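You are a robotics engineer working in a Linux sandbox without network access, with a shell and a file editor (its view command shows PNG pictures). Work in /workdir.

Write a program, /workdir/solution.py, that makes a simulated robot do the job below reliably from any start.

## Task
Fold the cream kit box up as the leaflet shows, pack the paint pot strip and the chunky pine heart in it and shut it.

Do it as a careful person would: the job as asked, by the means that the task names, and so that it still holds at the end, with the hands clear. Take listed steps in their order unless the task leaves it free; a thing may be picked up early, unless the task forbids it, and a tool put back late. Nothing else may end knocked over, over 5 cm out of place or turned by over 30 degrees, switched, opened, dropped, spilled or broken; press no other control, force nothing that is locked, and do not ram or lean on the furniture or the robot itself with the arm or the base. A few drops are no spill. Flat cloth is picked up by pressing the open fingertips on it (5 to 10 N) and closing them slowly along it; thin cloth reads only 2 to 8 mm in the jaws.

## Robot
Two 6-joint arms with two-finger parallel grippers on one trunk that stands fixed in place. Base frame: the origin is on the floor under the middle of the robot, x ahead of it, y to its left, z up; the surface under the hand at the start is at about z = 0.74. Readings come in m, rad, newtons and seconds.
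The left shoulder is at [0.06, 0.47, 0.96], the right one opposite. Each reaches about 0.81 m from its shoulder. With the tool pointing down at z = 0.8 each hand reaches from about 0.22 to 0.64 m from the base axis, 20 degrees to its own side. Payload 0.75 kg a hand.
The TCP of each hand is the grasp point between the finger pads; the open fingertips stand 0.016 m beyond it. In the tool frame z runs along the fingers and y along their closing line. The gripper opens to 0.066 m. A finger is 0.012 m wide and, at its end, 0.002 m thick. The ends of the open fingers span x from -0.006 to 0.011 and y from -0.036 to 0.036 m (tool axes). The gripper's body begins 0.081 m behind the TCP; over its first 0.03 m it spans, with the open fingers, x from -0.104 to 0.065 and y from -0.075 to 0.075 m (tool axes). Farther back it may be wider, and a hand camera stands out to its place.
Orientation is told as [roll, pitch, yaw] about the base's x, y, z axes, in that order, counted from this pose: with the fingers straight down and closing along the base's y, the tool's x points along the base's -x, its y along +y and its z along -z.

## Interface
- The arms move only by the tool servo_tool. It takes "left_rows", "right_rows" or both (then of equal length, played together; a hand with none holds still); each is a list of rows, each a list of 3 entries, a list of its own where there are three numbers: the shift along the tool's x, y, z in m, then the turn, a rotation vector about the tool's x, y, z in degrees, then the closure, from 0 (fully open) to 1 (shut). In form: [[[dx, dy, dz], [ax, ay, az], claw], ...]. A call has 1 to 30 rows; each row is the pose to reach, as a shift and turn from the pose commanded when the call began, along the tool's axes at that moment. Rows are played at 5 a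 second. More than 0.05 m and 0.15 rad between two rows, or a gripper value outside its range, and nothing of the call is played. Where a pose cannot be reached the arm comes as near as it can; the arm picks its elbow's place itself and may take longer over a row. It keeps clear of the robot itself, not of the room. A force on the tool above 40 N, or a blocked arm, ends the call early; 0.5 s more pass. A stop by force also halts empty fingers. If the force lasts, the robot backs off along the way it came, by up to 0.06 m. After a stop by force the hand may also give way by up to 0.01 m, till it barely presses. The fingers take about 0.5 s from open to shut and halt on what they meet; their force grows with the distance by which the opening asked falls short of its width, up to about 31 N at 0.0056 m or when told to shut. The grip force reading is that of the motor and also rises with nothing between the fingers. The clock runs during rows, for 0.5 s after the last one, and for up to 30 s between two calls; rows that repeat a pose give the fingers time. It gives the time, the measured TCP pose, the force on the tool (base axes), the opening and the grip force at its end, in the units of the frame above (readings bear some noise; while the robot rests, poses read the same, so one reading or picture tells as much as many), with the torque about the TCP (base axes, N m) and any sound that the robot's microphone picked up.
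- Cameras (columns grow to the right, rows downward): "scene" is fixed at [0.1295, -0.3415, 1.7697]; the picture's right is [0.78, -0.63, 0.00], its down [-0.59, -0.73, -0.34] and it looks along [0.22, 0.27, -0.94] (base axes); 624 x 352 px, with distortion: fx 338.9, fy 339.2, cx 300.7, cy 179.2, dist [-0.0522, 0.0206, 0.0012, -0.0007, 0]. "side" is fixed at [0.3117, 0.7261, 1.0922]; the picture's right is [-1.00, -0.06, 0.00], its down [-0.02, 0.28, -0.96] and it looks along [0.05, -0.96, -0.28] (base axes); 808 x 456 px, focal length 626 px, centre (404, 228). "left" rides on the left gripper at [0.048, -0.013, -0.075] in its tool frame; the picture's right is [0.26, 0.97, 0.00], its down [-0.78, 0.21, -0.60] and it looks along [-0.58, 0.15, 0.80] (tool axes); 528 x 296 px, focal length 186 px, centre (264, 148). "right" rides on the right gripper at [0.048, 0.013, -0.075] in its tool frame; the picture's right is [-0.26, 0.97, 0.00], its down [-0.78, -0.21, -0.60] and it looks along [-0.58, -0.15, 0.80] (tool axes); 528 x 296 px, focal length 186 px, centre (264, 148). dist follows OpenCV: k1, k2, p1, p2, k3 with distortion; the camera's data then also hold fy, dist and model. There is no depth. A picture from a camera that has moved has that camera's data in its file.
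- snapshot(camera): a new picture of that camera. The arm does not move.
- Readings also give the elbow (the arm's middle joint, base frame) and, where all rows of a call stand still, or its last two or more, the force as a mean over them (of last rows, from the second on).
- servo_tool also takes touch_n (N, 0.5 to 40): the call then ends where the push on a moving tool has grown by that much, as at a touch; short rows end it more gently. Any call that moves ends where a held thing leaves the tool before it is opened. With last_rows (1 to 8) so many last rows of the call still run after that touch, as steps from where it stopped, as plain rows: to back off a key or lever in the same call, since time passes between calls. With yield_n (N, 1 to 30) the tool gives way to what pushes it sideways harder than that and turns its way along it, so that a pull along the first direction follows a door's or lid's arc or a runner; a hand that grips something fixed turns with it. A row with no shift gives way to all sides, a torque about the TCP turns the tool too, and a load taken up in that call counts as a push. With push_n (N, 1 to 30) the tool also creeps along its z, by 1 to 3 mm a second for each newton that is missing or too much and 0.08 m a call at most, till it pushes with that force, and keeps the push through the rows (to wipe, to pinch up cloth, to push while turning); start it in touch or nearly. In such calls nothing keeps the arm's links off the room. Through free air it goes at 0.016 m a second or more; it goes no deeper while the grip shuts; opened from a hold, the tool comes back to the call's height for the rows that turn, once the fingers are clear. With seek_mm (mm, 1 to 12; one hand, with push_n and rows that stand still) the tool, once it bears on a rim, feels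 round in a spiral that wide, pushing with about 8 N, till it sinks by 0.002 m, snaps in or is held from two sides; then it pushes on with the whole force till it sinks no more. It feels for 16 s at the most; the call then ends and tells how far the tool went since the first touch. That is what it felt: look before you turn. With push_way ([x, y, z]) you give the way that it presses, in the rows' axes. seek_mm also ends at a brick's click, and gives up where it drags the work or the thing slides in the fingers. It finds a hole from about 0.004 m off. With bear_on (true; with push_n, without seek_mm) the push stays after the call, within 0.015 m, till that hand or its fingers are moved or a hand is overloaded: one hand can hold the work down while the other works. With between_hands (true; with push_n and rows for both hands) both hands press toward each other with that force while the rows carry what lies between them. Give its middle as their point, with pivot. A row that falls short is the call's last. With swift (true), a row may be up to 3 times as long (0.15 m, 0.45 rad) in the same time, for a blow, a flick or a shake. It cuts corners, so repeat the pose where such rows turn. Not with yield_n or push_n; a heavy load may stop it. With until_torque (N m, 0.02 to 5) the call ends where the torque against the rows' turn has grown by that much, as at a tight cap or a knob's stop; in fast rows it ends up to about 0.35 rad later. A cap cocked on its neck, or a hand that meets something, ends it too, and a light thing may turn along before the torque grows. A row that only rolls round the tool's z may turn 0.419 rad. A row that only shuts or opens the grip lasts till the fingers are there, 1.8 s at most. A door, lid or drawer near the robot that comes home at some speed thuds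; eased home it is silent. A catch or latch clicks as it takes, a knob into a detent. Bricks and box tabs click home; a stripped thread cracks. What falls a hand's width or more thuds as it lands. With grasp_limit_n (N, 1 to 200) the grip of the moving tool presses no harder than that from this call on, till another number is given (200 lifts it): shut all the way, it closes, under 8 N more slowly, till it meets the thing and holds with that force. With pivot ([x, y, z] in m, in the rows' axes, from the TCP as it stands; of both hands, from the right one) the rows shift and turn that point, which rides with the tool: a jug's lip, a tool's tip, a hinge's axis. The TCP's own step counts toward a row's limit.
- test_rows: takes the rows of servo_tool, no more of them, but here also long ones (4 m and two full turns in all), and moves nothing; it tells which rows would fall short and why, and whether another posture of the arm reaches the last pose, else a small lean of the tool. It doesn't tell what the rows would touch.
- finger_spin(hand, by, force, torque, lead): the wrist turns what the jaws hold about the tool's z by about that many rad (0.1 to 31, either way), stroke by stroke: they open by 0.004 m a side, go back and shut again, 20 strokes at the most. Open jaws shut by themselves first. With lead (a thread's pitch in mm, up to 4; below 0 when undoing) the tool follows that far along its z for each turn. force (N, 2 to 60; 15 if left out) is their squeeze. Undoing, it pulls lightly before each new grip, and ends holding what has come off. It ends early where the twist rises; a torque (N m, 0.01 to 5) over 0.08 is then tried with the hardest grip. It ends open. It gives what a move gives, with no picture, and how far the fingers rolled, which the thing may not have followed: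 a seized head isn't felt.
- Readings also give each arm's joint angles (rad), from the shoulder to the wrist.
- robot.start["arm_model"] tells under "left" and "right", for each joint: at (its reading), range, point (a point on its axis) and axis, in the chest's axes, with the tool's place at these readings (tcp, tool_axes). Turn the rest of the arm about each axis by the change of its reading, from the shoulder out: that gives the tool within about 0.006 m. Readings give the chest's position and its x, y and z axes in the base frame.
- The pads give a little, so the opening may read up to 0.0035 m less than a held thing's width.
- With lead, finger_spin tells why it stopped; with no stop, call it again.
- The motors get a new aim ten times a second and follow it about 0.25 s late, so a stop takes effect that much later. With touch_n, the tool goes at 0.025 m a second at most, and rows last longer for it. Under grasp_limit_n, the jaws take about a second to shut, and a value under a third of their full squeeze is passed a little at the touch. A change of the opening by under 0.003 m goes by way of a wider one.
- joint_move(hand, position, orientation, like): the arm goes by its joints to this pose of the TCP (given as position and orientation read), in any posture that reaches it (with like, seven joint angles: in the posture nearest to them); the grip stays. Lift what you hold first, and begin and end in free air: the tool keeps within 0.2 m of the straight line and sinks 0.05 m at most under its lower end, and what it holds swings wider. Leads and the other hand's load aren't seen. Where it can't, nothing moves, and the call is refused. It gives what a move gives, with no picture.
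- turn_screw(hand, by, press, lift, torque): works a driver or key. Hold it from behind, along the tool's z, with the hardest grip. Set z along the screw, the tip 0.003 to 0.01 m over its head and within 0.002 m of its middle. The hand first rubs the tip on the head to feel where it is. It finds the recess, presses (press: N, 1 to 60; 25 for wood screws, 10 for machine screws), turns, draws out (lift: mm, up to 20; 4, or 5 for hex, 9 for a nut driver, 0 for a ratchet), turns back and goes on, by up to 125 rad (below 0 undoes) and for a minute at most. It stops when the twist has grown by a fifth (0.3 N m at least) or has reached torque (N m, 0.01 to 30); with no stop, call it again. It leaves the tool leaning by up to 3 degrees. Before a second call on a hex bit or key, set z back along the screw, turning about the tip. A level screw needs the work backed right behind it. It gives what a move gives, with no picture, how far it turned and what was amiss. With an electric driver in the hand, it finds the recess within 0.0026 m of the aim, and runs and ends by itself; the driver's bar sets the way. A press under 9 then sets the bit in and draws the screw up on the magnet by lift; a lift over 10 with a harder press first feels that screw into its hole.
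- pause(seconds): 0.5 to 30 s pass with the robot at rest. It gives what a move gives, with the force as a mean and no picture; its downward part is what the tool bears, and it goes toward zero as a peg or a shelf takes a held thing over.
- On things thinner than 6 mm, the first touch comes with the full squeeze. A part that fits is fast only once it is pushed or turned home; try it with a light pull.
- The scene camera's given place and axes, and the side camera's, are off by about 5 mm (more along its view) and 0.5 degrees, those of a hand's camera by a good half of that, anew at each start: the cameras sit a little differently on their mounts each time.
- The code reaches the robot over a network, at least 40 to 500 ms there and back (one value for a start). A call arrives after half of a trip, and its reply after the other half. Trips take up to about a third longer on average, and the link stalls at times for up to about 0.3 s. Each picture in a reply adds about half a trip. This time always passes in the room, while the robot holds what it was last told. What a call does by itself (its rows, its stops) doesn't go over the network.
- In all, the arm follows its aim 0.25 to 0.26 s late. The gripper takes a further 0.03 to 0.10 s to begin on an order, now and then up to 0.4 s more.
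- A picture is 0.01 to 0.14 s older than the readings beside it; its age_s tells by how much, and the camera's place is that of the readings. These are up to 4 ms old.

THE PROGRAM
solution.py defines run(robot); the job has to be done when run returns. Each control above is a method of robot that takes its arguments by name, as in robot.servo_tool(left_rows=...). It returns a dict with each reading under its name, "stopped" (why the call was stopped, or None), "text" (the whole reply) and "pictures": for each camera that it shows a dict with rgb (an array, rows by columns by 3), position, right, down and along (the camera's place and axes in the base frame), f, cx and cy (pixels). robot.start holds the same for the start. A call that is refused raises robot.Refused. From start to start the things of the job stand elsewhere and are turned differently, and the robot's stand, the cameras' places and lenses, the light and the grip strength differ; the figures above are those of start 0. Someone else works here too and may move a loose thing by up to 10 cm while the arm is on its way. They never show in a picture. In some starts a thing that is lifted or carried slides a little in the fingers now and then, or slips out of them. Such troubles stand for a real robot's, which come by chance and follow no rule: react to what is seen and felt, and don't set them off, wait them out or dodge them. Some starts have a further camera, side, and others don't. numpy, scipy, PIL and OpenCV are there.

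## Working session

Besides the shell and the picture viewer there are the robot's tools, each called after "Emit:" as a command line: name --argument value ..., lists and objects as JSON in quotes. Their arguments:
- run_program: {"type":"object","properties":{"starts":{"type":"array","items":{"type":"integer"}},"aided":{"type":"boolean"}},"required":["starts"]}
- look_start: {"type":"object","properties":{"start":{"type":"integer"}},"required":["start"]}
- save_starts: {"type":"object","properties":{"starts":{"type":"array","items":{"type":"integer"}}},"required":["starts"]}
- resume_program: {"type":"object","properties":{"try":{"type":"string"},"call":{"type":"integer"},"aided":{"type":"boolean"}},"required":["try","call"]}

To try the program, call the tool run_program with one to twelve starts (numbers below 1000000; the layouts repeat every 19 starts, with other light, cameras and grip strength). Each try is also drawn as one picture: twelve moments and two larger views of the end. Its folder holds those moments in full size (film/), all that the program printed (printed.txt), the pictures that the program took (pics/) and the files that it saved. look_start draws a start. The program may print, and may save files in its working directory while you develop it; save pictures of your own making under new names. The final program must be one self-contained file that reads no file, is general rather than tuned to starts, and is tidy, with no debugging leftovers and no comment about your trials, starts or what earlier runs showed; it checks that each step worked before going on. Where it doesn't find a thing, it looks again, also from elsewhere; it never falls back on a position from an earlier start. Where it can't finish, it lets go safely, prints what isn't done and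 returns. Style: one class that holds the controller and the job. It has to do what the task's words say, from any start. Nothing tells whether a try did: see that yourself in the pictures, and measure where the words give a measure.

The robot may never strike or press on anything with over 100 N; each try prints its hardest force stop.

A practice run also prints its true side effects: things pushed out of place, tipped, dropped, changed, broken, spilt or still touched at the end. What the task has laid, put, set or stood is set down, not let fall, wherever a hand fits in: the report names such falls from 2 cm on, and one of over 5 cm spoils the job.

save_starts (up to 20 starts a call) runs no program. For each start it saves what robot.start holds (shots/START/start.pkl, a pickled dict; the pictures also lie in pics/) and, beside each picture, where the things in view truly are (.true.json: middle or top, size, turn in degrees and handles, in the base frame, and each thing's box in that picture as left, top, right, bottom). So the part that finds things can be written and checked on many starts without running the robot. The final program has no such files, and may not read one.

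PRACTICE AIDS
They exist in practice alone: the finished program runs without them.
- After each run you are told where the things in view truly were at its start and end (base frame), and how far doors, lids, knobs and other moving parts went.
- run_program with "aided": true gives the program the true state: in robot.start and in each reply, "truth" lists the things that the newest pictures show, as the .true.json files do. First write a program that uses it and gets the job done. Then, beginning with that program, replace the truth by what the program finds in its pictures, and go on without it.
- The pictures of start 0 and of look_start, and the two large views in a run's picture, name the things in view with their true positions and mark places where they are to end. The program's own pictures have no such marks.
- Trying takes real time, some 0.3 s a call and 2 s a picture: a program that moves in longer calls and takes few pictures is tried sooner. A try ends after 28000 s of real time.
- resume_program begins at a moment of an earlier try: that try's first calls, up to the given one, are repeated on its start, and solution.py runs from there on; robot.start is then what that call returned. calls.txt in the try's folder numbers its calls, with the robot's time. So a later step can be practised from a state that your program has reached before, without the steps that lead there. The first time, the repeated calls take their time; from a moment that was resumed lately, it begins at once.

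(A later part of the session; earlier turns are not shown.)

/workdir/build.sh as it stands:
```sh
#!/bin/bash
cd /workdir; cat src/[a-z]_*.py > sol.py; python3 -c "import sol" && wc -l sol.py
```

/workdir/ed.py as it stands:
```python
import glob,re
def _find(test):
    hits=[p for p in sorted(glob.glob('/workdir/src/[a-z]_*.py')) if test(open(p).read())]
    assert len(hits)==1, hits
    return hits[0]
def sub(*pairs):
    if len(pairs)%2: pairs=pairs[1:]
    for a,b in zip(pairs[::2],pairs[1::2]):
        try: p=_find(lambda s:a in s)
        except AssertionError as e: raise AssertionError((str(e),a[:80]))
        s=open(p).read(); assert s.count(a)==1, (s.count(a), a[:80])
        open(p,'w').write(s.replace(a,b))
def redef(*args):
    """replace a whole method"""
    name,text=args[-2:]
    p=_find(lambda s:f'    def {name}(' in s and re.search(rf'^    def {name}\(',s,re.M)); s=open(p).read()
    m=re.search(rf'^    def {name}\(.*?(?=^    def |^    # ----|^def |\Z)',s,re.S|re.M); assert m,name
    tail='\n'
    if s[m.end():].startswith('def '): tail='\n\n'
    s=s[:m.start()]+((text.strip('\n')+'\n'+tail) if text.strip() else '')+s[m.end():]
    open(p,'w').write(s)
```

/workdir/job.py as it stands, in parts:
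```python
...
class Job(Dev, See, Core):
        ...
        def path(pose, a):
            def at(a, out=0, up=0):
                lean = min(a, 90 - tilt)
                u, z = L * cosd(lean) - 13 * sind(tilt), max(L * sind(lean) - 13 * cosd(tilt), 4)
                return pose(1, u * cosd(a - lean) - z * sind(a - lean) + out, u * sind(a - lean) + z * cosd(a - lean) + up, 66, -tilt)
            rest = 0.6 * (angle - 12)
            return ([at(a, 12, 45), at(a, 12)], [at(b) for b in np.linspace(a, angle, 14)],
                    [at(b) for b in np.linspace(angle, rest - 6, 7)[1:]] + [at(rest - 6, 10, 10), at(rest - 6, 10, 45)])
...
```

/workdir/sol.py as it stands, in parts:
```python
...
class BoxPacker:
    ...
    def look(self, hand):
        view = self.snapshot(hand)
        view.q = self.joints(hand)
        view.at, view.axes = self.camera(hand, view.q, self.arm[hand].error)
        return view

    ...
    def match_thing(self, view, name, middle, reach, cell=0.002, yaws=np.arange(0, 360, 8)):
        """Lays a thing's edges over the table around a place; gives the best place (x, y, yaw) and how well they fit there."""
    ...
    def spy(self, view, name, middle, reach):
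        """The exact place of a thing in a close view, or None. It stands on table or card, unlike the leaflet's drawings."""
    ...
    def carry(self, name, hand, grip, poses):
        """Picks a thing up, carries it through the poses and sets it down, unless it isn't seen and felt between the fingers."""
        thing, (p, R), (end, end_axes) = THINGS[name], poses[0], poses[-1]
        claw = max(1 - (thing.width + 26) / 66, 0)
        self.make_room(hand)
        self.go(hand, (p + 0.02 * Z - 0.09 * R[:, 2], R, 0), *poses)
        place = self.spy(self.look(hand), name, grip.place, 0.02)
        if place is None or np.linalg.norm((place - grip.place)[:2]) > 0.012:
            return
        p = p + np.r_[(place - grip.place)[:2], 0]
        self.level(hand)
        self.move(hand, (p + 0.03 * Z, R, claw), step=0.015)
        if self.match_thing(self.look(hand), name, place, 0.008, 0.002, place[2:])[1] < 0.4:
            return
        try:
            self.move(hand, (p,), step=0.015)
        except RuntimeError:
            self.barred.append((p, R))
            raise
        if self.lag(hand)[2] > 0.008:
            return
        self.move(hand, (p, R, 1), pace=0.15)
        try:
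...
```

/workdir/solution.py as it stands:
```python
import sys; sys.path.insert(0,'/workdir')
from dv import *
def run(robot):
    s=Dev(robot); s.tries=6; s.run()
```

```bash
cd /workdir && awk '/STEP fold_front/{p=1} /DONE fold_front/{print; p=0} p' runs/105_start259/log.txt | cut -c1-190; echo; awk '/STEP fold_front/{p=1} /DONE fold_front/{print; p=0} p' runs/105_start241/log.txt | cut -c1-190
```

```text
[420 847] == STEP fold_front
[426 855] see straddle 345,-20,181 off [ 0 -4  0] inner=0/-0 
[435 875] see let_go:1160 344,-20,181 off [-1 -4  0] inner=11/nan Rf=86/92 Lf=86/91 
[437 878] see straddle 345,-20,181 off [ 0 -4  0] inner=12/10 Rf=86/92 Lf=86/91 
[445 894] see let_go:1160 344,-20,181 off [-1 -4  0] inner=18/nan Rf=86/92 Lf=86/91 
[447 897] see straddle 345,-20,181 off [ 0 -4  0] inner=18/16 Rf=86/92 Lf=86/91 
[455 914] see let_go:1160 344,-21,181 off [-1 -4  0] inner=28/nan Rf=86/92 Lf=86/91 
[457 917] see straddle 346,-21,181 off [ 1 -4  0] inner=28/25 Rf=86/92 Lf=86/91 
[465 932] see let_go:1160 345,-21,181 off [ 0 -4  0] inner=39/38 Rf=86/92 
[467 936] see straddle 346,-22,181 off [ 1 -5  0] inner=38/38 Rf=86/92 
[475 951] see let_go:1160 345,-21,181 off [-1 -4  0] inner=64/62 Rf=86/92 
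[477 954] see straddle 346,-21,181 off [ 0 -4  0] inner=63/62 Rf=86/92 
[479 960] REPLY stopped in row 7 (left hand) the force on the tool passed its limit at 40 N (the readings are from  fold_front>bend>sweep:1194
[479 960] TROUBLE the arm was stopped: stopped in row 7 (left hand): the force on the tool passed its limit  fold_front>bend>sweep:1194
[479 960] FAILED the arm was stopped: stopped in row 7 (left hand): the force on the tool passed  @ ['sweep:1194', 'move:451', 'play:96', 'play:429'] Ls=92 Rf=92 Lf=118 Rb=90 Lb=91 ridge=4 i
[489 974] see survey 345,-21,181 off [-2 -4  0] front=2/-1 ridge=-10/1 inner=71/62 Rf=86/92 
[492 979] see survey 345,-22,181 off [-2 -5  0] front=1/-1 ridge=-8/1 inner=69/62 Rf=86/92 
[492 979] == STEP fold_front
[498 992] see straddle 347,-22,181 off [ 0 -5  0] inner=62/62 Rf=86/92 
[507 1008] see let_go:1160 345,-20,180 off [-2 -3 -1] inner=86/83 Rf=86/92 Lf=86/91 
[514 1021] see fold_front 349,-18,180 off [ 0 -3 -1] front=-0/0 inner=85/82 Rf=86/92 
[519 1031] see raise_front 349,-18,180 off [ 0 -3 -1] front=30/28 inner=67/68 Rf=86/92 
[533 1060] see lock_front 348,-19,181 off [-1 -3  0] ridge=65/56 inner=137/123 
[548 1085] REPLY heard click, click attempt>fold_front>lock_front:1327
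[557 1101] see survey 347,-21,181 off [-2 -5  0]  
[557 1101] == DONE fold_front Rs=90 Rf=90 Lf=90 Rb=90 Lb=91 front=90 ridge=94 inner=86 box=349,-16,181 cpu 62

[382 705] == STEP fold_front
[388 712] see straddle 354,-17,177 off [4 4 0] inner=0/-0 
[397 729] see let_go:1160 352,-17,178 off [2 4 1] inner=14/nan 
[399 732] see straddle 353,-17,178 off [3 4 1] inner=14/11 
[407 746] see let_go:1160 352,-17,178 off [2 4 1] inner=20/nan 
[409 749] see straddle 353,-17,178 off [3 4 1] inner=20/17 
[417 763] see let_go:1160 352,-18,178 off [2 3 1] inner=25/nan 
[419 766] see straddle 353,-17,178 off [3 4 1] inner=25/24 
[427 780] see let_go:1160 352,-18,178 off [2 3 1] inner=36/35 
[429 782] see straddle 354,-18,178 off [4 3 1] inner=35/35 
[437 797] see let_go:1160 353,-17,177 off [3 4 0] inner=64/62 
[439 799] see straddle 355,-16,177 off [5 5 0] inner=64/62 
[448 814] see let_go:1160 353,-16,177 off [3 5 0] inner=84/82 
[455 825] see fold_front 355,-16,177 off [5 4 0] front=1/0 inner=84/82 
[460 834] see raise_front 355,-15,177 off [5 6 0] front=29/27 inner=72/73 
[468 850] FAILED the double wall doesn't close @ ['fold_front:1361', 'roll_front:1311'] Rs=91 Ls=91 Rf=96 Lf=94 Rb=90 Lb=91 front=68 ridge=2 inner=115 Lw=1 box=349,-19,178
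[479 864] see survey 350,-20,179 off [2 3 1] front=40/43 ridge=-7/1 inner=94/82 
[482 867] see survey 350,-20,179 off [2 3 1] front=41/43 ridge=-6/1 inner=91/82 
[482 867] == STEP fold_front
[488 876] see fold_front 352,-17,179 off [3 5 1] front=43/43 ridge=-6/1 inner=89/82 
[502 902] see lock_front 353,-20,179 off [3 5 1] ridge=63/57 inner=117/123 
[507 910] REPLY heard click, click fold_front>lock_front>wait:448
[516 924] see survey 351,-22,179 off [1 4 1]  
[516 924] == DONE fold_front Rs=90 Rf=90 Lf=90 Rb=90 Lb=91 front=90 ridge=94 inner=86 Lw=1 box=350,-26,178 cpu 57
```

```bash
cd /workdir && for d in runs/105_start*; do echo $d; grep " l " $d/moves.txt | grep "sweep:1194" | cut -c1-210; done
```

```text
runs/105_start218
437 sweep:1194 l [   0.  -126.7    5.8] lag [ 0.  -3.3 -0. ] F [ 2. -7. 24.] op 13.9 0.0 | Ls=86 Rf=90 Lf=100 Rb=90 Lb=91 ridge=3 inner=134 Lw=1 box=351,-12,179
runs/105_start231
490 sweep:1194 l [   1.  -112.8    6.7] lag [ 1.   0.4 -0.3] F [ 2. -7. 20.] op 20.8 0.0 | Ls=90 Rf=91 Lf=115 Rb=90 Lb=90 ridge=7 inner=148 lid=1 Lw=1 box=343,-18,179
runs/105_start233
442 sweep:1194 l [   0.3 -125.9    6.3] lag [ 0.3 -4.6  0. ] F [  5. -13.  25.] op 15.6 0.0 | Ls=85 Rf=91 Lf=102 Rb=91 Lb=91 ridge=4 inner=132 lid=1 box=344,-12,181
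runs/105_start241
441 sweep:1194 l [   2.1 -111.7    7.3] lag [ 2.1  0.4 -0.3] F [ 1. -5. 21.] op 20.9 0.1 | Ls=90 Rf=92 Lf=114 Rb=90 Lb=91 ridge=7 inner=147 Lw=1 box=350,-21,177
runs/105_start250
914 sweep:1194 l [   2.7 -119.2    6.7] lag [ 2.7 -4.6 -0.1] F [ 3. -9. 24.] op 19.4 0.1 | Ls=90 Rf=91 Lf=109 Rb=90 Lb=91 ridge=6 inner=139 lid=1 Rw=1 box=349,-14,179
runs/105_start259
479 sweep:1194 l [   0.1 -127.1   15. ] lag [0. 0. 0.] F [-1.  1.  5.] op 61.5 0.0 | Ls=92 Rf=92 Lf=118 Rb=90 Lb=91 ridge=4 inner=79 box=346,-17,181
500 sweep:1194 l [   1.6 -111.     7.2] lag [ 1.6  0.8 -0.4] F [ 1. -3. 22.] op 21.7 0.0 | Ls=90 Rf=92 Lf=115 Rb=90 Lb=91 ridge=7 inner=148 box=347,-17,181
runs/105_start260
436 sweep:1194 l [   1.2 -123.3    6.3] lag [ 1.2 -3.7 -0.2] F [  7. -12.  23.] op 16.9 0.1 | Ls=89 Rf=92 Lf=103 Rb=90 Lb=92 ridge=11 inner=126 Rw=1 Lw=1 box=344,-24,178
447 sweep:1194 l [   0.3 -107.2    8.3] lag [ 0.3 -0.2 -0.2] F [-0. -2. 20.] op 27.6 0.0 | Rs=90 Ls=90 Rf=92 Lf=120 Rb=90 Lb=92 ridge=9 inner=140 Rw=1 box=344,-24,178
runs/105_start262
424 sweep:1194 l [   0.2 -119.1    6.8] lag [ 0.2 -3.7  0.1] F [ 3. -8. 24.] op 20.8 0.1 | Ls=89 Rf=91 Lf=110 Rb=90 Lb=90 ridge=4 inner=131 Lw=1 box=341,-27,179
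```

```bash
cd /workdir && cat src/b_motion.py; sed -n 268,280p src/e_fold.py
```

```text
class BoxPacker:
    """Moves the two soft arms, follows the box and the things through the hands' cameras, and does the job.

    A way is (place between the fingertips, tool axes, closure, wrench that the tool exerts); what is None or left
    out stays as it is. A step that goes wrong raises RuntimeError and is taken up again after a new look.
    """

    def __init__(self, robot):
        self.robot = robot
        self.now = dict(robot.start)
        self.arm = {}
        for hand in HANDS:
            model, chest = robot.start["arm_model"][hand], np.array(robot.start["chest position"])
            at = np.array(model["at"])[JOINTS]
            self.arm[hand] = SimpleNamespace(
                at=at, range=np.array(model["range"])[JOINTS], points=np.array(model["point"])[JOINTS] + chest,
                axes=[unit(model["axis"][joint]) for joint in JOINTS], tcp=np.array(model["tcp"]) + chest,
                tool=Rotation.from_matrix(np.array(model["tool_axes"]).T).as_matrix(), error=np.zeros(15), claw=0.0)
            self.rest(hand, self.reading(hand), at)
        self.box = None
        self.lays, self.sights = [], []
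        self.things, self.held, self.barred = {}, None, []
        self.scene = self.close_view = None
        self.clicked = False
        self.random = np.random.default_rng(0)

    # ---- The arms ----

    def chain(self, hand, q):
        """The tool's place and axes, and a point and the axis of each joint, at these joint angles."""
        arm = self.arm[hand]
        R, t, points, axes = np.eye(3), np.zeros(3), [], []
        for point, axis, angle in zip(arm.points, arm.axes, q - arm.at):
            points.append(R @ point + t)
            axes.append(R @ axis)
            R = R @ turn(axis * angle)
            t = points[-1] - R @ point
        return R @ arm.tcp + t, R @ arm.tool, np.array(points), np.array(axes)

    def inverse(self, hand, p, R, q):
        """The joint angles near q that bring the tool to a pose, and by how much they miss it."""
        low, high = self.arm[hand].range.T
        for _ in range(40):
            at, tool, points, axes = self.chain(hand, q)
            miss = np.r_[p - at, 0.2 * rotvec(R @ tool.T)]
            if np.linalg.norm(miss) < 2e-5:
                break
            J = np.hstack([np.cross(axes, at - points), 0.2 * axes]).T
            step = np.linalg.solve(J.T @ J + 2e-5 * np.eye(6), J.T @ miss)
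            q = np.clip(q + step * min(1, 0.3 / np.abs(step).max()), low + 0.02, high - 0.02)
        return q, np.linalg.norm(miss)

    def sag(self, hand, q):
        """How far the arm's own weight bends each joint."""
        p, R, points, axes = self.chain(hand, q)
        loads = [(1, 0.8, 0.3 * points[1] + 0.7 * points[2]), (2, 0.35, (points[2] + points[3]) / 2),
                 (3, 0.4, (points[3] + points[4]) / 2), (5, 0.67, p - 0.118 * R[:, 2])]
        return SAG * sum((np.arange(6) <= link) * (np.cross(at - points, -9.81 * kg * Z) * axes).sum(1) for link, kg, at in loads)

    def reading(self, hand):
        return np.array(self.now[hand + "_position"]), Rotation.from_euler("xyz", self.now[hand + "_orientation"]).as_matrix() @ DOWN

    def joints(self, hand):
        return self.inverse(hand, *self.reading(hand), np.array(self.now[hand + "_joint angles"])[JOINTS])[0]

    def opening(self, hand):
        return 1000 * self.now[hand + "_opening"]

    def tip(self, hand, q=None):
        """The true place between the fingertips and the tool's axes, now or at these joint readings."""
        error = self.arm[hand].error
        p, R = self.chain(hand, (self.joints(hand) if q is None else q) + error[:6])[:2]
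        return p + R @ TIP + error[6:9], R

    def aimed(self, hand):
        return self.tip(hand, self.arm[hand].aim)

    def lag(self, hand):
        return self.tip(hand)[0] - self.aimed(hand)[0]

    def solve(self, hand, p, R, q):
        error = self.arm[hand].error
        q, miss = self.inverse(hand, p - R @ TIP - error[6:9], R, q + error[:6])
        return q - error[:6], miss

    def stand_room(self, hand, q):
        """How much nearer to its own stand the robot would let the gripper come."""
        p, R = self.chain(hand, q)[:2]
        return np.linalg.norm(np.maximum((p + HULL @ R.T)[:, ::2] - STAND, 0), axis=1).min() - 0.04

    def posture(self, hand, ways):
        """The joint angles at the first of these poses from which the arm gets through all of them best, and the strain."""
        shoulder, (p, R) = self.arm[hand].points[0], ways[0][:2]
        waist = -SIDE[hand] * np.arctan2(p[1] - shoulder[1], p[0] - shoulder[0])
        found = []
        for roll in (-2, 0, 2):
            first, miss = self.solve(hand, p, R, np.array([waist, 0.4, 1.7, 0, 0.9, roll]))
            if any(abs(first - other).max() < 0.1 for other, _ in found):
                continue
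            q, strain = first, 0.3 * abs(first[3]) + 0.1 * abs(first[5])
            for way in ways:
                last, (q, miss) = q, self.solve(hand, *way[:2], q)
                strain += 1000 * miss + 0.1 * abs(q - last).max() + 10 * max(abs(q[5]) - 2.9, 0) + 300 * max(-self.stand_room(hand, q), 0)
            found.append((first, strain))
        return min(found, key=lambda pair: pair[1])

    def route(self, hand, ways, step=0.03, swing=0.1, pace=0.34):
        """Rows (joint angles, closure, wrench) along straight legs, at most so far, so much turned and shut a row."""
        arm = self.arm[hand]
        q, claw, load = arm.aim, arm.claw, arm.load
        p, R = self.aimed(hand)
        rows = []
        for way in ways:
            p1, R1, claw1, load1 = [old if new is None else new for new, old in zip((*way, None, None, None), (p, R, claw, load))]
            spin = rotvec(R.T @ R1)
            n = int(max(np.linalg.norm(p1 - p) / step, np.linalg.norm(spin) / swing, abs(claw1 - claw) / pace,
                        np.linalg.norm(load1 - load) / 8) + 0.999) or 1
            for t in np.arange(1, n + 1) / n:
                q, miss = self.solve(hand, p + (p1 - p) * t, R @ turn(spin * t), q)
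                if miss > 0.006:
                    raise RuntimeError(f"a pose is out of the {hand} arm's reach")
                rows.append((q, claw + (claw1 - claw) * t, load + (load1 - load) * t))
            p, R, claw, load = np.array(p1), R1, claw1, load1
        if claw != arm.claw and len(rows) > 1:
            # The fingers answer sooner than the arm, so they are told one row later.
            claws = [arm.claw] + [row[1] for row in rows]
            rows = [(q, claw, load) for (q, _, load), claw in zip(rows + rows[-1:], claws)]
        return rows

    def headroom(self, hand):
        """The height at which a hand passes over its part of the box."""
        if not self.box:
            return TABLE + 0.15
        placed = frames(self.box)
        corners = np.vstack([PANELS[name].corners @ R.T + t for name, (R, t) in placed.items()])
        R, t = placed["floor"]
        own = (corners - t) @ R[:, 1] * SIDE[hand] < 0.085
        return max(TABLE + 0.09, corners[own, 2].max() + 0.035)

    def travel(self, hand, ways):
        """Rows that take a hand up, across by its joints and down to the first of the poses, in a posture fit for all."""
        (goal, axes, claw), (p, R), low = ways[0][:3], self.aimed(hand), self.headroom(hand)
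        self.arm[hand].trim = 0.0
        rows = self.route(hand, [(np.r_[p[:2], max(p[2], low)], R, None, SLACK)], 0.04)
        over = np.r_[goal[:2], max(goal[2], low)]
        start, (end, miss) = rows[-1][0], self.solve(hand, over, axes, self.posture(hand, ways)[0])
        if miss > 0.02:
            raise RuntimeError(f"a place is out of the {hand} arm's reach")
        n = int(max(np.linalg.norm(over - p) / 0.04, abs(end - start).max() / 0.13, 2)) + 1
        for t in np.arange(1, n + 1) / n:
            q = start + (end - start) * t
            at, tool = self.tip(hand, q)
            if at[2] < low:
                q = self.solve(hand, np.r_[at[:2], low], tool, q)[0]
            rows.append((q, self.arm[hand].claw + (claw - self.arm[hand].claw) * t, SLACK))
        n = int((over[2] - goal[2]) / 0.025) + 1
        for t in np.arange(1, n + 1) / n:
            rows.append((self.solve(hand, over + (goal - over) * t, axes, rows[-1][0])[0], claw, SLACK))
        return rows

    def command(self, hand, q, claw, load):
        """The pose to ask for, so that the soft arm gets to q and pushes with the wrench there."""
        arm = self.arm[hand]
        p, R, points, axes = self.chain(hand, q)
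        bent = q + GIVE * (np.hstack([np.cross(axes, p + R @ TIP - points), axes]) @ load)
        arm.lead = np.clip(arm.lead + 4 * (bent - arm.bent), -PLAY, PLAY)
        arm.aim, arm.bent, arm.claw, arm.load = q, bent, claw, load
        p, R = self.chain(hand, bent + arm.lead - self.sag(hand, q))[:2]
        return p + arm.trim * Z, R, claw

    def rest(self, hand, pose, q):
        arm = self.arm[hand]
        arm.sent, arm.aim, arm.bent, arm.lead, arm.load, arm.trim = pose, q, q, np.zeros(6), SLACK, 0.0

    def call(self, name, **arguments):
        try:
            reply = getattr(self.robot, name)(**arguments)
        except self.robot.Refused as refusal:
            raise RuntimeError(f"{name} was refused: {refusal}")
        self.now.update(reply)
        self.clicked |= "click" in str(reply.get("heard"))
        return reply

    def play(self, routes, **options):
        """Plays the rows of one hand or of both together, in as many calls as they need."""
        last = {hand: (*self.arm[hand].sent, self.arm[hand].claw) for hand in routes}
        steps = [{hand: self.command(hand, *rows[min(i, len(rows) - 1)]) for hand, rows in routes.items()}
                 for i in range(max(map(len, routes.values())))]
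        while steps:
            sent, call = [], {}
            while steps and len(sent) < 30:
                legs = {hand: (steps[0][hand][0] - p, rotvec(R.T @ steps[0][hand][1])) for hand, (p, R, _) in last.items()}
                parts = int(max(max(np.linalg.norm(shift) / 0.049, np.linalg.norm(spin) / 0.148) for shift, spin in legs.values())) + 1
                last = steps.pop(0) if parts == 1 else {
                    hand: (p + legs[hand][0] / parts, R @ turn(legs[hand][1] / parts), claw + (steps[0][hand][2] - claw) / parts)
                    for hand, (p, R, claw) in last.items()}
                sent.append(last)
            for hand in routes:
                p0, R0 = self.arm[hand].sent
                call[hand + "_rows"] = [[(R0.T @ (p - p0)).tolist(), np.degrees(rotvec(R0.T @ R)).tolist(), float(np.clip(claw, 0, 1))]
                                        for p, R, claw in [step[hand] for step in sent]]
            reply = self.call("servo_tool", **call, **options)
            for hand in routes:
                self.arm[hand].sent = last[hand][:2]
            row = re.search(r"stopped in row (\d+)", reply["text"])
            if row and "held thing" in reply["text"] and not self.held:
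                # Card that springs out of the fingers stops both arms where they are; they take up their pushes and rows again.
                for hand, arm in self.arm.items():
                    arm.sent = self.borne(hand)
                for hand, arm in self.arm.items():
                    if hand not in routes and arm.load.any():
                        self.play({hand: [(arm.aim, arm.claw, arm.load)] * 2})
                steps = sent[int(row[1]) - 1:] + steps
                last = {hand: (*self.arm[hand].sent, steps[0][hand][2]) for hand in routes}
            elif reply["stopped"]:
                for hand in HANDS:
                    self.rest(hand, self.borne(hand), self.joints(hand))
                raise RuntimeError(f"the arm was stopped: {reply['stopped']}")
            elif any("out of reach" in key for key in reply):
                for hand in routes:
                    self.settle(hand)
                raise RuntimeError("the arm fell short of a pose")

    def borne(self, hand):
        """The pose to ask for, so that the arm just bears its own weight where it is."""
        q = self.joints(hand)
        return self.chain(hand, q - self.sag(hand, q))[:2]

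    def settle(self, hand):
        """Tells the arm to stay where it is, so that the commanded pose is known."""
        q, (p, R) = self.joints(hand), self.borne(hand)
        self.rest(hand, (p, R), q)
        self.call("joint_move", hand=hand, position=p.tolist(), like=np.insert(q, 2, 0).tolist(),
                  orientation=Rotation.from_matrix(R @ DOWN).as_euler("xyz").tolist())

    def wait(self, seconds):
        self.call("pause", seconds=seconds)

    def move(self, hand, *ways, step=0.03, swing=0.1, pace=0.34, **options):
        self.play({hand: self.route(hand, ways, step, swing, pace)}, **options)

    def go(self, hand, *ways):
        self.play({hand: self.travel(hand, ways)})

    def aside(self, *hands):
        self.play({hand: self.travel(hand, [(np.array([0.3, 0.4 * SIDE[hand], 0.98]), facing(hand, 20), 0)]) for hand in hands})

    def make_room(self, hand):
        if SIDE[hand] * self.aimed(OTHER[hand])[0][1] > -0.3:
            self.aside(OTHER[hand])

    def level(self, hand):
        """Makes up, till the hand travels on, for how far it hangs below its aim in free air."""
        self.arm[hand].trim += np.clip(-self.lag(hand)[2], -0.006, 0.006)

    def press(self, hand, force):
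        """From just above a surface, presses on it with this force and no more."""
        p, R = self.aimed(hand)
        self.move(hand, (p, R, None, np.r_[-4 * Z, 0, 0, 0]))
        p[2] = self.tip(hand)[0][2]
        self.move(hand, (p, R, None, np.r_[-force * Z, 0, 0, 0]))

    def hold_down(self, hand, at, R, claw, force):
        """Sets both fingertips on the card and presses."""
        at = at + Z * 0.005 * abs(R[2, 0])
        self.go(hand, (at + 0.03 * Z, R, claw))
        self.level(hand)
        self.move(hand, (at,), step=0.008)
        self.press(hand, force)

    def let_up(self, hand, by=0.04):
        p = self.aimed(hand)[0]
        self.move(hand, (p + 0.002 * Z, None, None, SLACK), (p + 0.012 * Z,), (p + by * Z,))

    def roll_front(self):
        """One pad scoops the front wall upright; then the other finger rolls the inner wall over the ears and down against it."""
        way = self.crease("front", -40, self.upright("left", 0, 0, -15))
        first = max(self.box["front"] - 15, 12)
        u, z = 47 * cosd(first), 47 * sind(first)
        self.move("left", way(-1, 50, 110, 66, -45), way(1, u + 45, z + 45, 66, -45), way(1, u, z, 66, -45), step=0.02)
        self.move("left", *[way(1, 48 * cosd(a), 48 * sind(a), 66, -45) for a in np.linspace(first + 8, 94, 8)])
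        for low, u, z in ((45, 32, 76), (35, 37, 61), (27, 39, 49), (22, 35, 38), (20, 30, 30)):
            self.move("left", way(1, -2, low, np.hypot(u, z - low), -np.degrees(np.arctan2(z - low, u))), pace=0.1, step=0.008)
            for _ in range(3):
                if self.lag("left")[2] > 0.013:
                    self.wait(1.5)
            if self.lag("left")[2] > 0.018:
```

```bash
cd /workdir && cat > /tmp/e1.py <<'E'
import sys; sys.path.insert(0,'/workdir')
from ed import *
sub('''        place = self.spy(self.look(hand), name, grip.place, 0.02)
        if place is None or np.linalg.norm((place - grip.place)[:2]) > 0.012:
            return
''','''        # The hand's shadow can hide a thing: one that seemed gone and was then found at the same place is taken as it is.
        confirmed = self.missed is not None and np.linalg.norm((self.missed - grip.place)[:2]) < 0.008
        self.missed = grip.place
        place = self.spy(self.look(hand), name, grip.place, 0.02)
        if place is None and confirmed:
            place = grip.place
        if place is None or np.linalg.norm((place - grip.place)[:2]) > 0.012:
            return
''')
sub('''        if self.match_thing(self.look(hand), name, place, 0.008, 0.002, place[2:])[1] < 0.4:
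            return
''','''        if not confirmed and self.match_thing(self.look(hand), name, place, 0.008, 0.002, place[2:])[1] < 0.4:
            return
        self.missed = None
''')
sub('''        self.things, self.held, self.barred = {}, None, []
''','''        self.things, self.held, self.missed, self.barred = {}, None, None, []
''')
E
python3 /tmp/e1.py && ./build.sh && grep -n "confirmed" sol.py && cat src/c_see.py
```

```text
1604 sol.py
948:        confirmed = self.missed is not None and np.linalg.norm((self.missed - grip.place)[:2]) < 0.008
951:        if place is None and confirmed:
958:        if not confirmed and self.match_thing(self.look(hand), name, place, 0.008, 0.002, place[2:])[1] < 0.4:
    # ---- The cameras, and the errors of the arms ----

    def camera(self, hand, q, error):
        p, R = self.chain(hand, q + error[:6])[:2]
        at, axes = self.arm[hand].mount
        return p + error[6:9] + R @ (at + error[9:12]), R @ turn(error[12:]) @ axes

    def snapshot(self, camera):
        return view_of(self.call("snapshot", camera=camera)["pictures"][camera])

    def look(self, hand):
        view = self.snapshot(hand)
        view.q = self.joints(hand)
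        view.at, view.axes = self.camera(hand, view.q, self.arm[hand].error)
        return view

    def vantage(self, hand, target, R, distance):
        """The way from which a hand's camera has the target in the part of its picture that the fingers leave free."""
        return target + R @ (TIP - self.arm[hand].mount[0] - distance * np.array([-0.3, 0, 0.95])), R, 0

    def find_fingers(self, hand):
        """Finds how the camera sits on its mount from where the open fingers show in its picture."""
        arm, view, (p, R) = self.arm[hand], view_of(self.robot.start["pictures"][hand]), self.reading(hand)
        arm.mount = view.at, view.axes = R.T @ (view.at - p), R.T @ view.axes
        grey, by, prior = view.lens["rgb"].astype(np.float32).mean(2), np.zeros(6), np.diag(1 / DOUBT[9:] ** 2)
        ends = np.array([finger[k:k + 2] for finger in (FINGER, FINGER[::-1] * [1, -1, 1]) for k in range(3)])
        points = (ends[:, :1] + np.linspace(0.15, 0.85, 10)[:, None] * (ends[:, 1:] - ends[:, :1])).reshape(-1, 3)
        for reach in (16, 10, 6, 3, 2, 2):
            along = np.repeat(project(view, ends[:, 1], by) - project(view, ends[:, 0], by), 10, 0)
            across = along[:, ::-1] * [-1, 1] / np.linalg.norm(along, axis=1, keepdims=True)
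            at, steps = project(view, points, by), np.arange(-reach - 2, reach + 2.01, 0.25)
            across *= np.sign(across[15] @ (at[15] - at[5] / 2 - at[25] / 2))
            line = sample(grey, at[:, None] + steps[:, None] * across[:, None], 0)
            rise = np.maximum(line[:, 4:] - line[:, :-4], 0) * (line[:, :-4] < 90)
            rise *= abs(np.arange(rise.shape[1]) - rise.argmax(1)[:, None]) <= 6
            pixels = at + across * (rise @ steps[2:-2] / (rise.sum(1) + 1e-9))[:, None]
            for _ in range(3):
                miss, slopes = slopes_of(lambda by: ((project(view, points, by) - pixels) * across).sum(1), by, 1e-5)
                weighted = slopes * ((rise.max(1) > 15) / (0.4 + (miss / max(0.8, reach / 3)) ** 2))[:, None]
                by = by - np.linalg.solve(weighted.T @ slopes + prior, weighted.T @ miss + prior @ by)
        arm.error[9:] = by
        arm.fingers = by, np.linalg.cholesky(weighted.T @ slopes + prior).T

    def match_blank(self, view, near=None, within=0.07):
        """Lays the flat drawing over the table as the view shows it; gives the best place, or None."""
        cell = 0.004
        xs, ys = np.arange(-0.1, 1.0, cell), np.arange(-0.9, 0.7, cell)
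        colour = sample(view.log, project(view, level_grid(xs, ys, TABLE)))
        pale, lit = colour[..., 2] - colour[..., 0], colour.mean(-1) > np.log(80)
        ahead = np.outer(abs(ys + 0.1) < 0.5, abs(xs - 0.4) < 0.2)
        if (lit & ahead).sum() < 500:
            return None
        wood = np.percentile(pale[lit & ahead], 20)
        card = np.float32(np.where(lit, np.clip((pale - wood - 0.17) / 0.1, -1, 1), 0))
        best, most = None, 0.08
        for yaw in near["yaw"] + np.arange(-10, 11, 2.0) if near else np.arange(0, 360, 3.0):
            shape = np.zeros((185, 185), np.uint8)
            for panel in PANELS.values():
                cv2.fillPoly(shape, [np.int32(16 * (92 + panel.corners @ about(Z, yaw)[:2].T / cell))], 1, shift=4)
            shape = np.float32(cv2.morphologyEx(shape, cv2.MORPH_CLOSE, np.ones((3, 3))))
            rim = shape - cv2.blur(shape, (9, 9))
            score = cv2.filter2D(card, -1, rim / abs(rim).sum(), borderType=cv2.BORDER_CONSTANT)
            score *= np.hypot(xs - near["x"], ys[:, None] - near["y"]) < within if near else ahead
            row, column = np.unravel_index(score.argmax(), score.shape)
            if score.max() > most:
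                best, most = flat_blank(xs[column], ys[row], yaw), score.max()
        return best

    def find_rim(self, view, reach):
        """Looks across the blank's rim, up to so many pixels off, for the step from card to wood.

        Gives the points found, their pixels, the ways across, and how many points could have been found."""
        R, t = frames(self.box)["floor"]
        at, ahead, out = [project(view, (RIM + 0.001 * way) @ R.T + t) for way in (0, np.cross(Z, RIM_NORMALS), RIM_NORMALS)]
        along = (ahead - at) / (np.linalg.norm(ahead - at, axis=1, keepdims=True) + 1e-9)
        across = along[:, ::-1] * [-1, 1]
        across *= np.sign(((out - at) * across).sum(1, keepdims=True))
        steps = np.arange(-reach - 3, reach + 3.01, 0.5)
        line = np.mean([sample(view.log, at[:, None] + steps[:, None] * across[:, None] + k * along[:, None]) for k in (-1.2, 0, 1.2)], 0)
        sums = np.cumsum(np.pad(line, ((0, 0), (1, 0), (0, 0))), 1)
        drop = (2 * sums[:, 4:-4] - sums[:, :-8] - sums[:, 8:]) / 4
        steps = steps[3:-4] + 0.25
        dark = cv2.blur(np.float32(line.mean(-1) < np.log(70)), (15, 1))[:, 3:-4] > 0.25
        strength = np.where(dark, 0, drop[..., 2] - drop[..., 0])
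        best = np.clip(strength.argmax(1), 1, len(steps) - 2)
        a, b, c = [strength[np.arange(len(at)), best + k] for k in (-1, 0, 1)]
        offset = steps[best] + 0.25 * np.clip((a - c) / np.minimum(a - 2 * b + c, -1e-6), -2, 2)
        good = (b > 0.07) & (abs(offset) < reach)
        return RIM[good] @ R.T + t, (at + offset[:, None] * across)[good], across[good], (~dark[:, len(steps) // 2]).sum()

    def sight(self, hand):
        """Finds the flat blank in a hand's picture and keeps where that puts the camera, as seen from the blank."""
        view = self.look(hand)
        seen = self.match_blank(view, self.box)
        if not seen:
            return False
        (R, t), (seen_axes, seen_at) = frames(self.box)["floor"], frames(seen)["floor"]
        view.at, view.axes = R @ seen_axes.T @ (view.at - seen_at) + t, R @ seen_axes.T @ view.axes
        for reach in (12, 8, 5, 3, 2):
            points, pixels, across, expected = self.find_rim(view, reach)
            if len(points) < 30:
                return False
            for _ in range(4):
                miss, slopes = slopes_of(lambda by: ((project(view, points, by) - pixels) * across).sum(1), np.zeros(6), 1e-5)
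                weighted = slopes / (1 + (miss / max(0.4, reach / 5)) ** 2)[:, None]
                by = -np.linalg.solve(weighted.T @ slopes + reach * np.diag([3e3] * 3 + [1e2] * 3), weighted.T @ miss)
                view.at, view.axes = view.at + by[:3], turn(by[3:]) @ view.axes
        if (abs(miss) < 1).sum() < 0.6 * expected:
            return False
        spread = np.linalg.inv(weighted.T @ slopes + np.eye(6)) + np.diag([0.0003] * 3 + [0.001] * 3) ** 2
        weight = np.linalg.cholesky(np.linalg.inv(spread)).T
        self.sights.append((hand, len(self.lays) - 1, view.q, R.T @ (view.at - t), R.T @ view.axes, weight))
        return True

    def calibrate(self):
        """Fits the errors of both arms and the places where the blank lay to all sights; tells how badly each sight fits."""
        def misses(guess):
            errors = dict(zip(HANDS, guess[:30].reshape(2, 15) * DOUBT))
            out = [guess[:30]] + [self.arm[hand].fingers[1] @ (errors[hand][9:] - self.arm[hand].fingers[0]) for hand in HANDS]
            for hand, lay, q, at, axes, weight in self.sights:
                x, y, yaw = guess[30:].reshape(-1, 3)[lay]
                (p, lens), R = self.camera(hand, q, errors[hand]), about(Z, yaw)
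                out.append(weight @ np.r_[p - [x / 100, y / 100, TABLE + CARD / 2] - R @ at, rotvec(lens @ (R @ axes).T)])
            return np.concatenate(out)

        guess = np.concatenate([self.arm[hand].error / DOUBT for hand in HANDS] + [np.multiply(lay, [100, 100, 1]) for lay in self.lays])
        for limit in (1e3, 1e3, 6, 3, 3):
            miss, slopes = slopes_of(misses, guess, 1e-4)
            weighted = slopes / (1 + (miss / limit) ** 2)[:, None]
            guess -= np.linalg.solve(weighted.T @ slopes + 1e-6 * np.eye(len(guess)), weighted.T @ miss)
        for hand, error in zip(HANDS, guess[:30].reshape(2, 15) * DOUBT):
            self.arm[hand].error = error
        self.lays = list(guess[30:].reshape(-1, 3) / [100, 100, 1])
        self.box = flat_blank(*self.lays[-1])
        return np.sqrt((misses(guess)[42:].reshape(-1, 6) ** 2).mean(1))

    def study(self, higher, **poses):
        """Looks at the flat blank from these poses of each hand, to learn where it lies and how far the readings are off."""
        before = self.lays, self.sights, [self.arm[hand].error for hand in HANDS]
        self.lays, self.sights = self.lays + [(self.box["x"], self.box["y"], self.box["yaw"])], list(self.sights)
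        for hand, y in (("right", self.box["y"] - 0.06), ("left", max(self.box["y"] + 0.1, 0.02))):
            self.aside(OTHER[hand])
            for spin, lean, pitch, x, out, z in poses[hand]:
                way = np.array([x, y + SIDE[hand] * out, TABLE + z + higher]), facing(hand, spin, lean, pitch), 0
                if self.posture(hand, [way])[1] < 1:
                    self.go(hand, way)
                    self.sight(hand)
        fits = self.calibrate()
        good = [sight[0] for sight, fit in zip(self.sights, fits) if fit < 5 and sight[1] == len(self.lays) - 1]
        if any(good.count(hand) < len(poses[hand]) // 2 for hand in HANDS) or (fits > 8).sum() > 1:
            self.lays, self.sights, (self.arm["left"].error, self.arm["right"].error) = before
            raise RuntimeError("the looks at the blank don't agree")

    # ---- Following the box ----

    def render(self, view, placed):
        """Paints the box as a hand's view would show it: 1 on card, 2 on its edges."""
        image, shapes = np.zeros(view.log.shape[:2], np.uint8), []
        for name, (R, t) in placed.items():
            seen = (PANELS[name].corners @ R.T + t - view.at) @ view.axes
            middle, depth = (seen.max(0) + seen.min(0)) / 2, seen[:, 2] - 0.02
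            if depth.min() < 0:
                cut = []
                for a, b, da, db in zip(seen, np.roll(seen, -1, 0), depth, np.roll(depth, -1)):
                    cut += [a] * int(da > 0) + [a + (b - a) * da / (da - db + 1e-12)] * int(da * db < 0)
                seen = np.array(cut)
            if len(seen):
                pixels = seen[:, :2] / seen[:, 2:] * view.lens["f"] + [view.lens["cx"] - 0.5, view.lens["cy"] - 0.5]
                shapes.append((9 if name == "floor" else middle @ middle, [np.int32(16 * pixels)]))
        for _, shape in sorted(shapes, key=lambda pair: -pair[0]):
            cv2.fillPoly(image, shape, 1, shift=4)
            cv2.polylines(image, shape, True, 2, shift=4)
        return image

    def weigh(self, view, box):
        """Gives each pixel its evidence for showing card, and for showing an edge; the dark grippers tell nothing."""
        log = cv2.GaussianBlur(view.log, (0, 0), 0.7)
        light, pale = log.mean(2), log[..., 2] - log[..., 0]
        lit = light >= min(np.log(80), np.median(light))
        on = (self.render(view, frames(box)) == 1) & lit
        on = on if on.sum() > 200 else lit
        dark = light < np.percentile(light[on], 70) - 1.05
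        seen = cv2.dilate(cv2.morphologyEx(np.uint8(dark), cv2.MORPH_OPEN, np.ones((7, 7))), np.ones((7, 7))) == 0
        hue = pale - 0.18 * light
        hue -= np.clip(np.median(hue[on]), *np.percentile(hue[lit], 10) + np.array([0.21, 0.28]))
        view.card = np.float32(np.clip(np.minimum(hue + 0.13, 0.1 - hue) / 0.05, -1, 1) * ~dark * seen)
        steep = sum(weight * cv2.Sobel(image, -1, k, 1 - k) ** 2 for image, weight in ((light, 1), (pale, 2)) for k in (0, 1)) / 64
        steep = cv2.GaussianBlur(steep / (steep + 0.05 ** 2), (0, 0), 1)
        view.edge = np.float32(6 * (steep - cv2.GaussianBlur(steep, (0, 0), 6)) * seen - view.card / 2)

    def track(self, views, doubts):
        """Searches the named measures of the box, each doubted by so much, for the painting that fits the views best."""
        keys, scale, n = list(doubts), np.array(list(doubts.values())), len(doubts)

        def state(guess):
            return {**self.box, **{key: self.box[key] + by for key, by in zip(keys, guess * scale)}}

        def merit(guess):
            placed, total = frames(state(guess)), -40 * guess @ guess
            for view in views:
                image = self.render(view, placed)
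                total += cv2.mean(view.card, image)[0] * cv2.countNonZero(image) + view.edge[image == 2].sum()
            return total

        def scan(guess):
            """Swings each panel through its range: alone, and with the next panel turning back by as much."""
            for i in np.flatnonzero(scale > 4):
                borne = np.array([key in PANELS and PANELS[key].parent == keys[i] for key in keys]) * scale[i] / scale
                for way in [np.eye(n)[i], np.eye(n)[i] - borne][:1 + borne.any()]:
                    guess = max([guess] + [guess + way * (by - guess[i]) for by in np.arange(-3, 3, 2 / scale[i])], key=merit)
            return guess

        best = np.zeros(n)
        for width, crowd in ((1, 20), (0.3, 8)):
            for view in views:
                self.weigh(view, state(best))
            middle, spread = scan(best), width ** 2 * np.eye(n)
            best = middle
            for generation in range(7):
                tries = self.random.multivariate_normal(middle, spread, n * (crowd if generation < 2 else 8))
                fittest = np.array(sorted(tries, key=merit)[-2 * n:])
                middle, spread = fittest.mean(0), 0.3 * spread + 0.7 * (fittest - middle).T @ (fittest - middle) / len(fittest)
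            best = max((middle, best), key=merit)
        self.box = state(best)

    def check(self, *hands, moved=0.004, **angles):
        """Looks with these hands where the box is and how the named panels stand, doubting each by so many degrees."""
        self.track([self.look(hand) for hand in hands], {"x": moved, "y": moved, "yaw": 200 * moved, **angles})

    def overlook(self, hand):
        """The way from which a hand sees the whole box from its own side."""
        distance = 0.28 + 1.15 * max(self.headroom(hand) - TABLE - 0.16, 0)
        return self.vantage(hand, self.spot(0, 20 - 60 * SIDE[hand]), facing(hand, 0, 25), distance)

    def survey(self, moved=0.006, **angles):
        """Looks at the box from both sides."""
        self.play({hand: self.travel(hand, [self.overlook(hand)]) for hand in HANDS})
        self.check(*HANDS, moved=moved, **angles)

    def spot(self, x, y, z=0):
        """The place of a point given in mm along the box's floor and above it."""
        R, t = frames(self.box)["floor"]
        return t + R @ np.array([x, y, z + 1]) / 1000

    def upright(self, hand, spin=0, lean=0, pitch=0):
        return about(Z, self.box["yaw"] - 180) @ facing(hand, spin, lean, pitch)
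```

```bash
cd /workdir && cp sol.py solution.py && cp sol.py old/sol_106.py && python3 -c "import solution"
```

```text
(no output)
```

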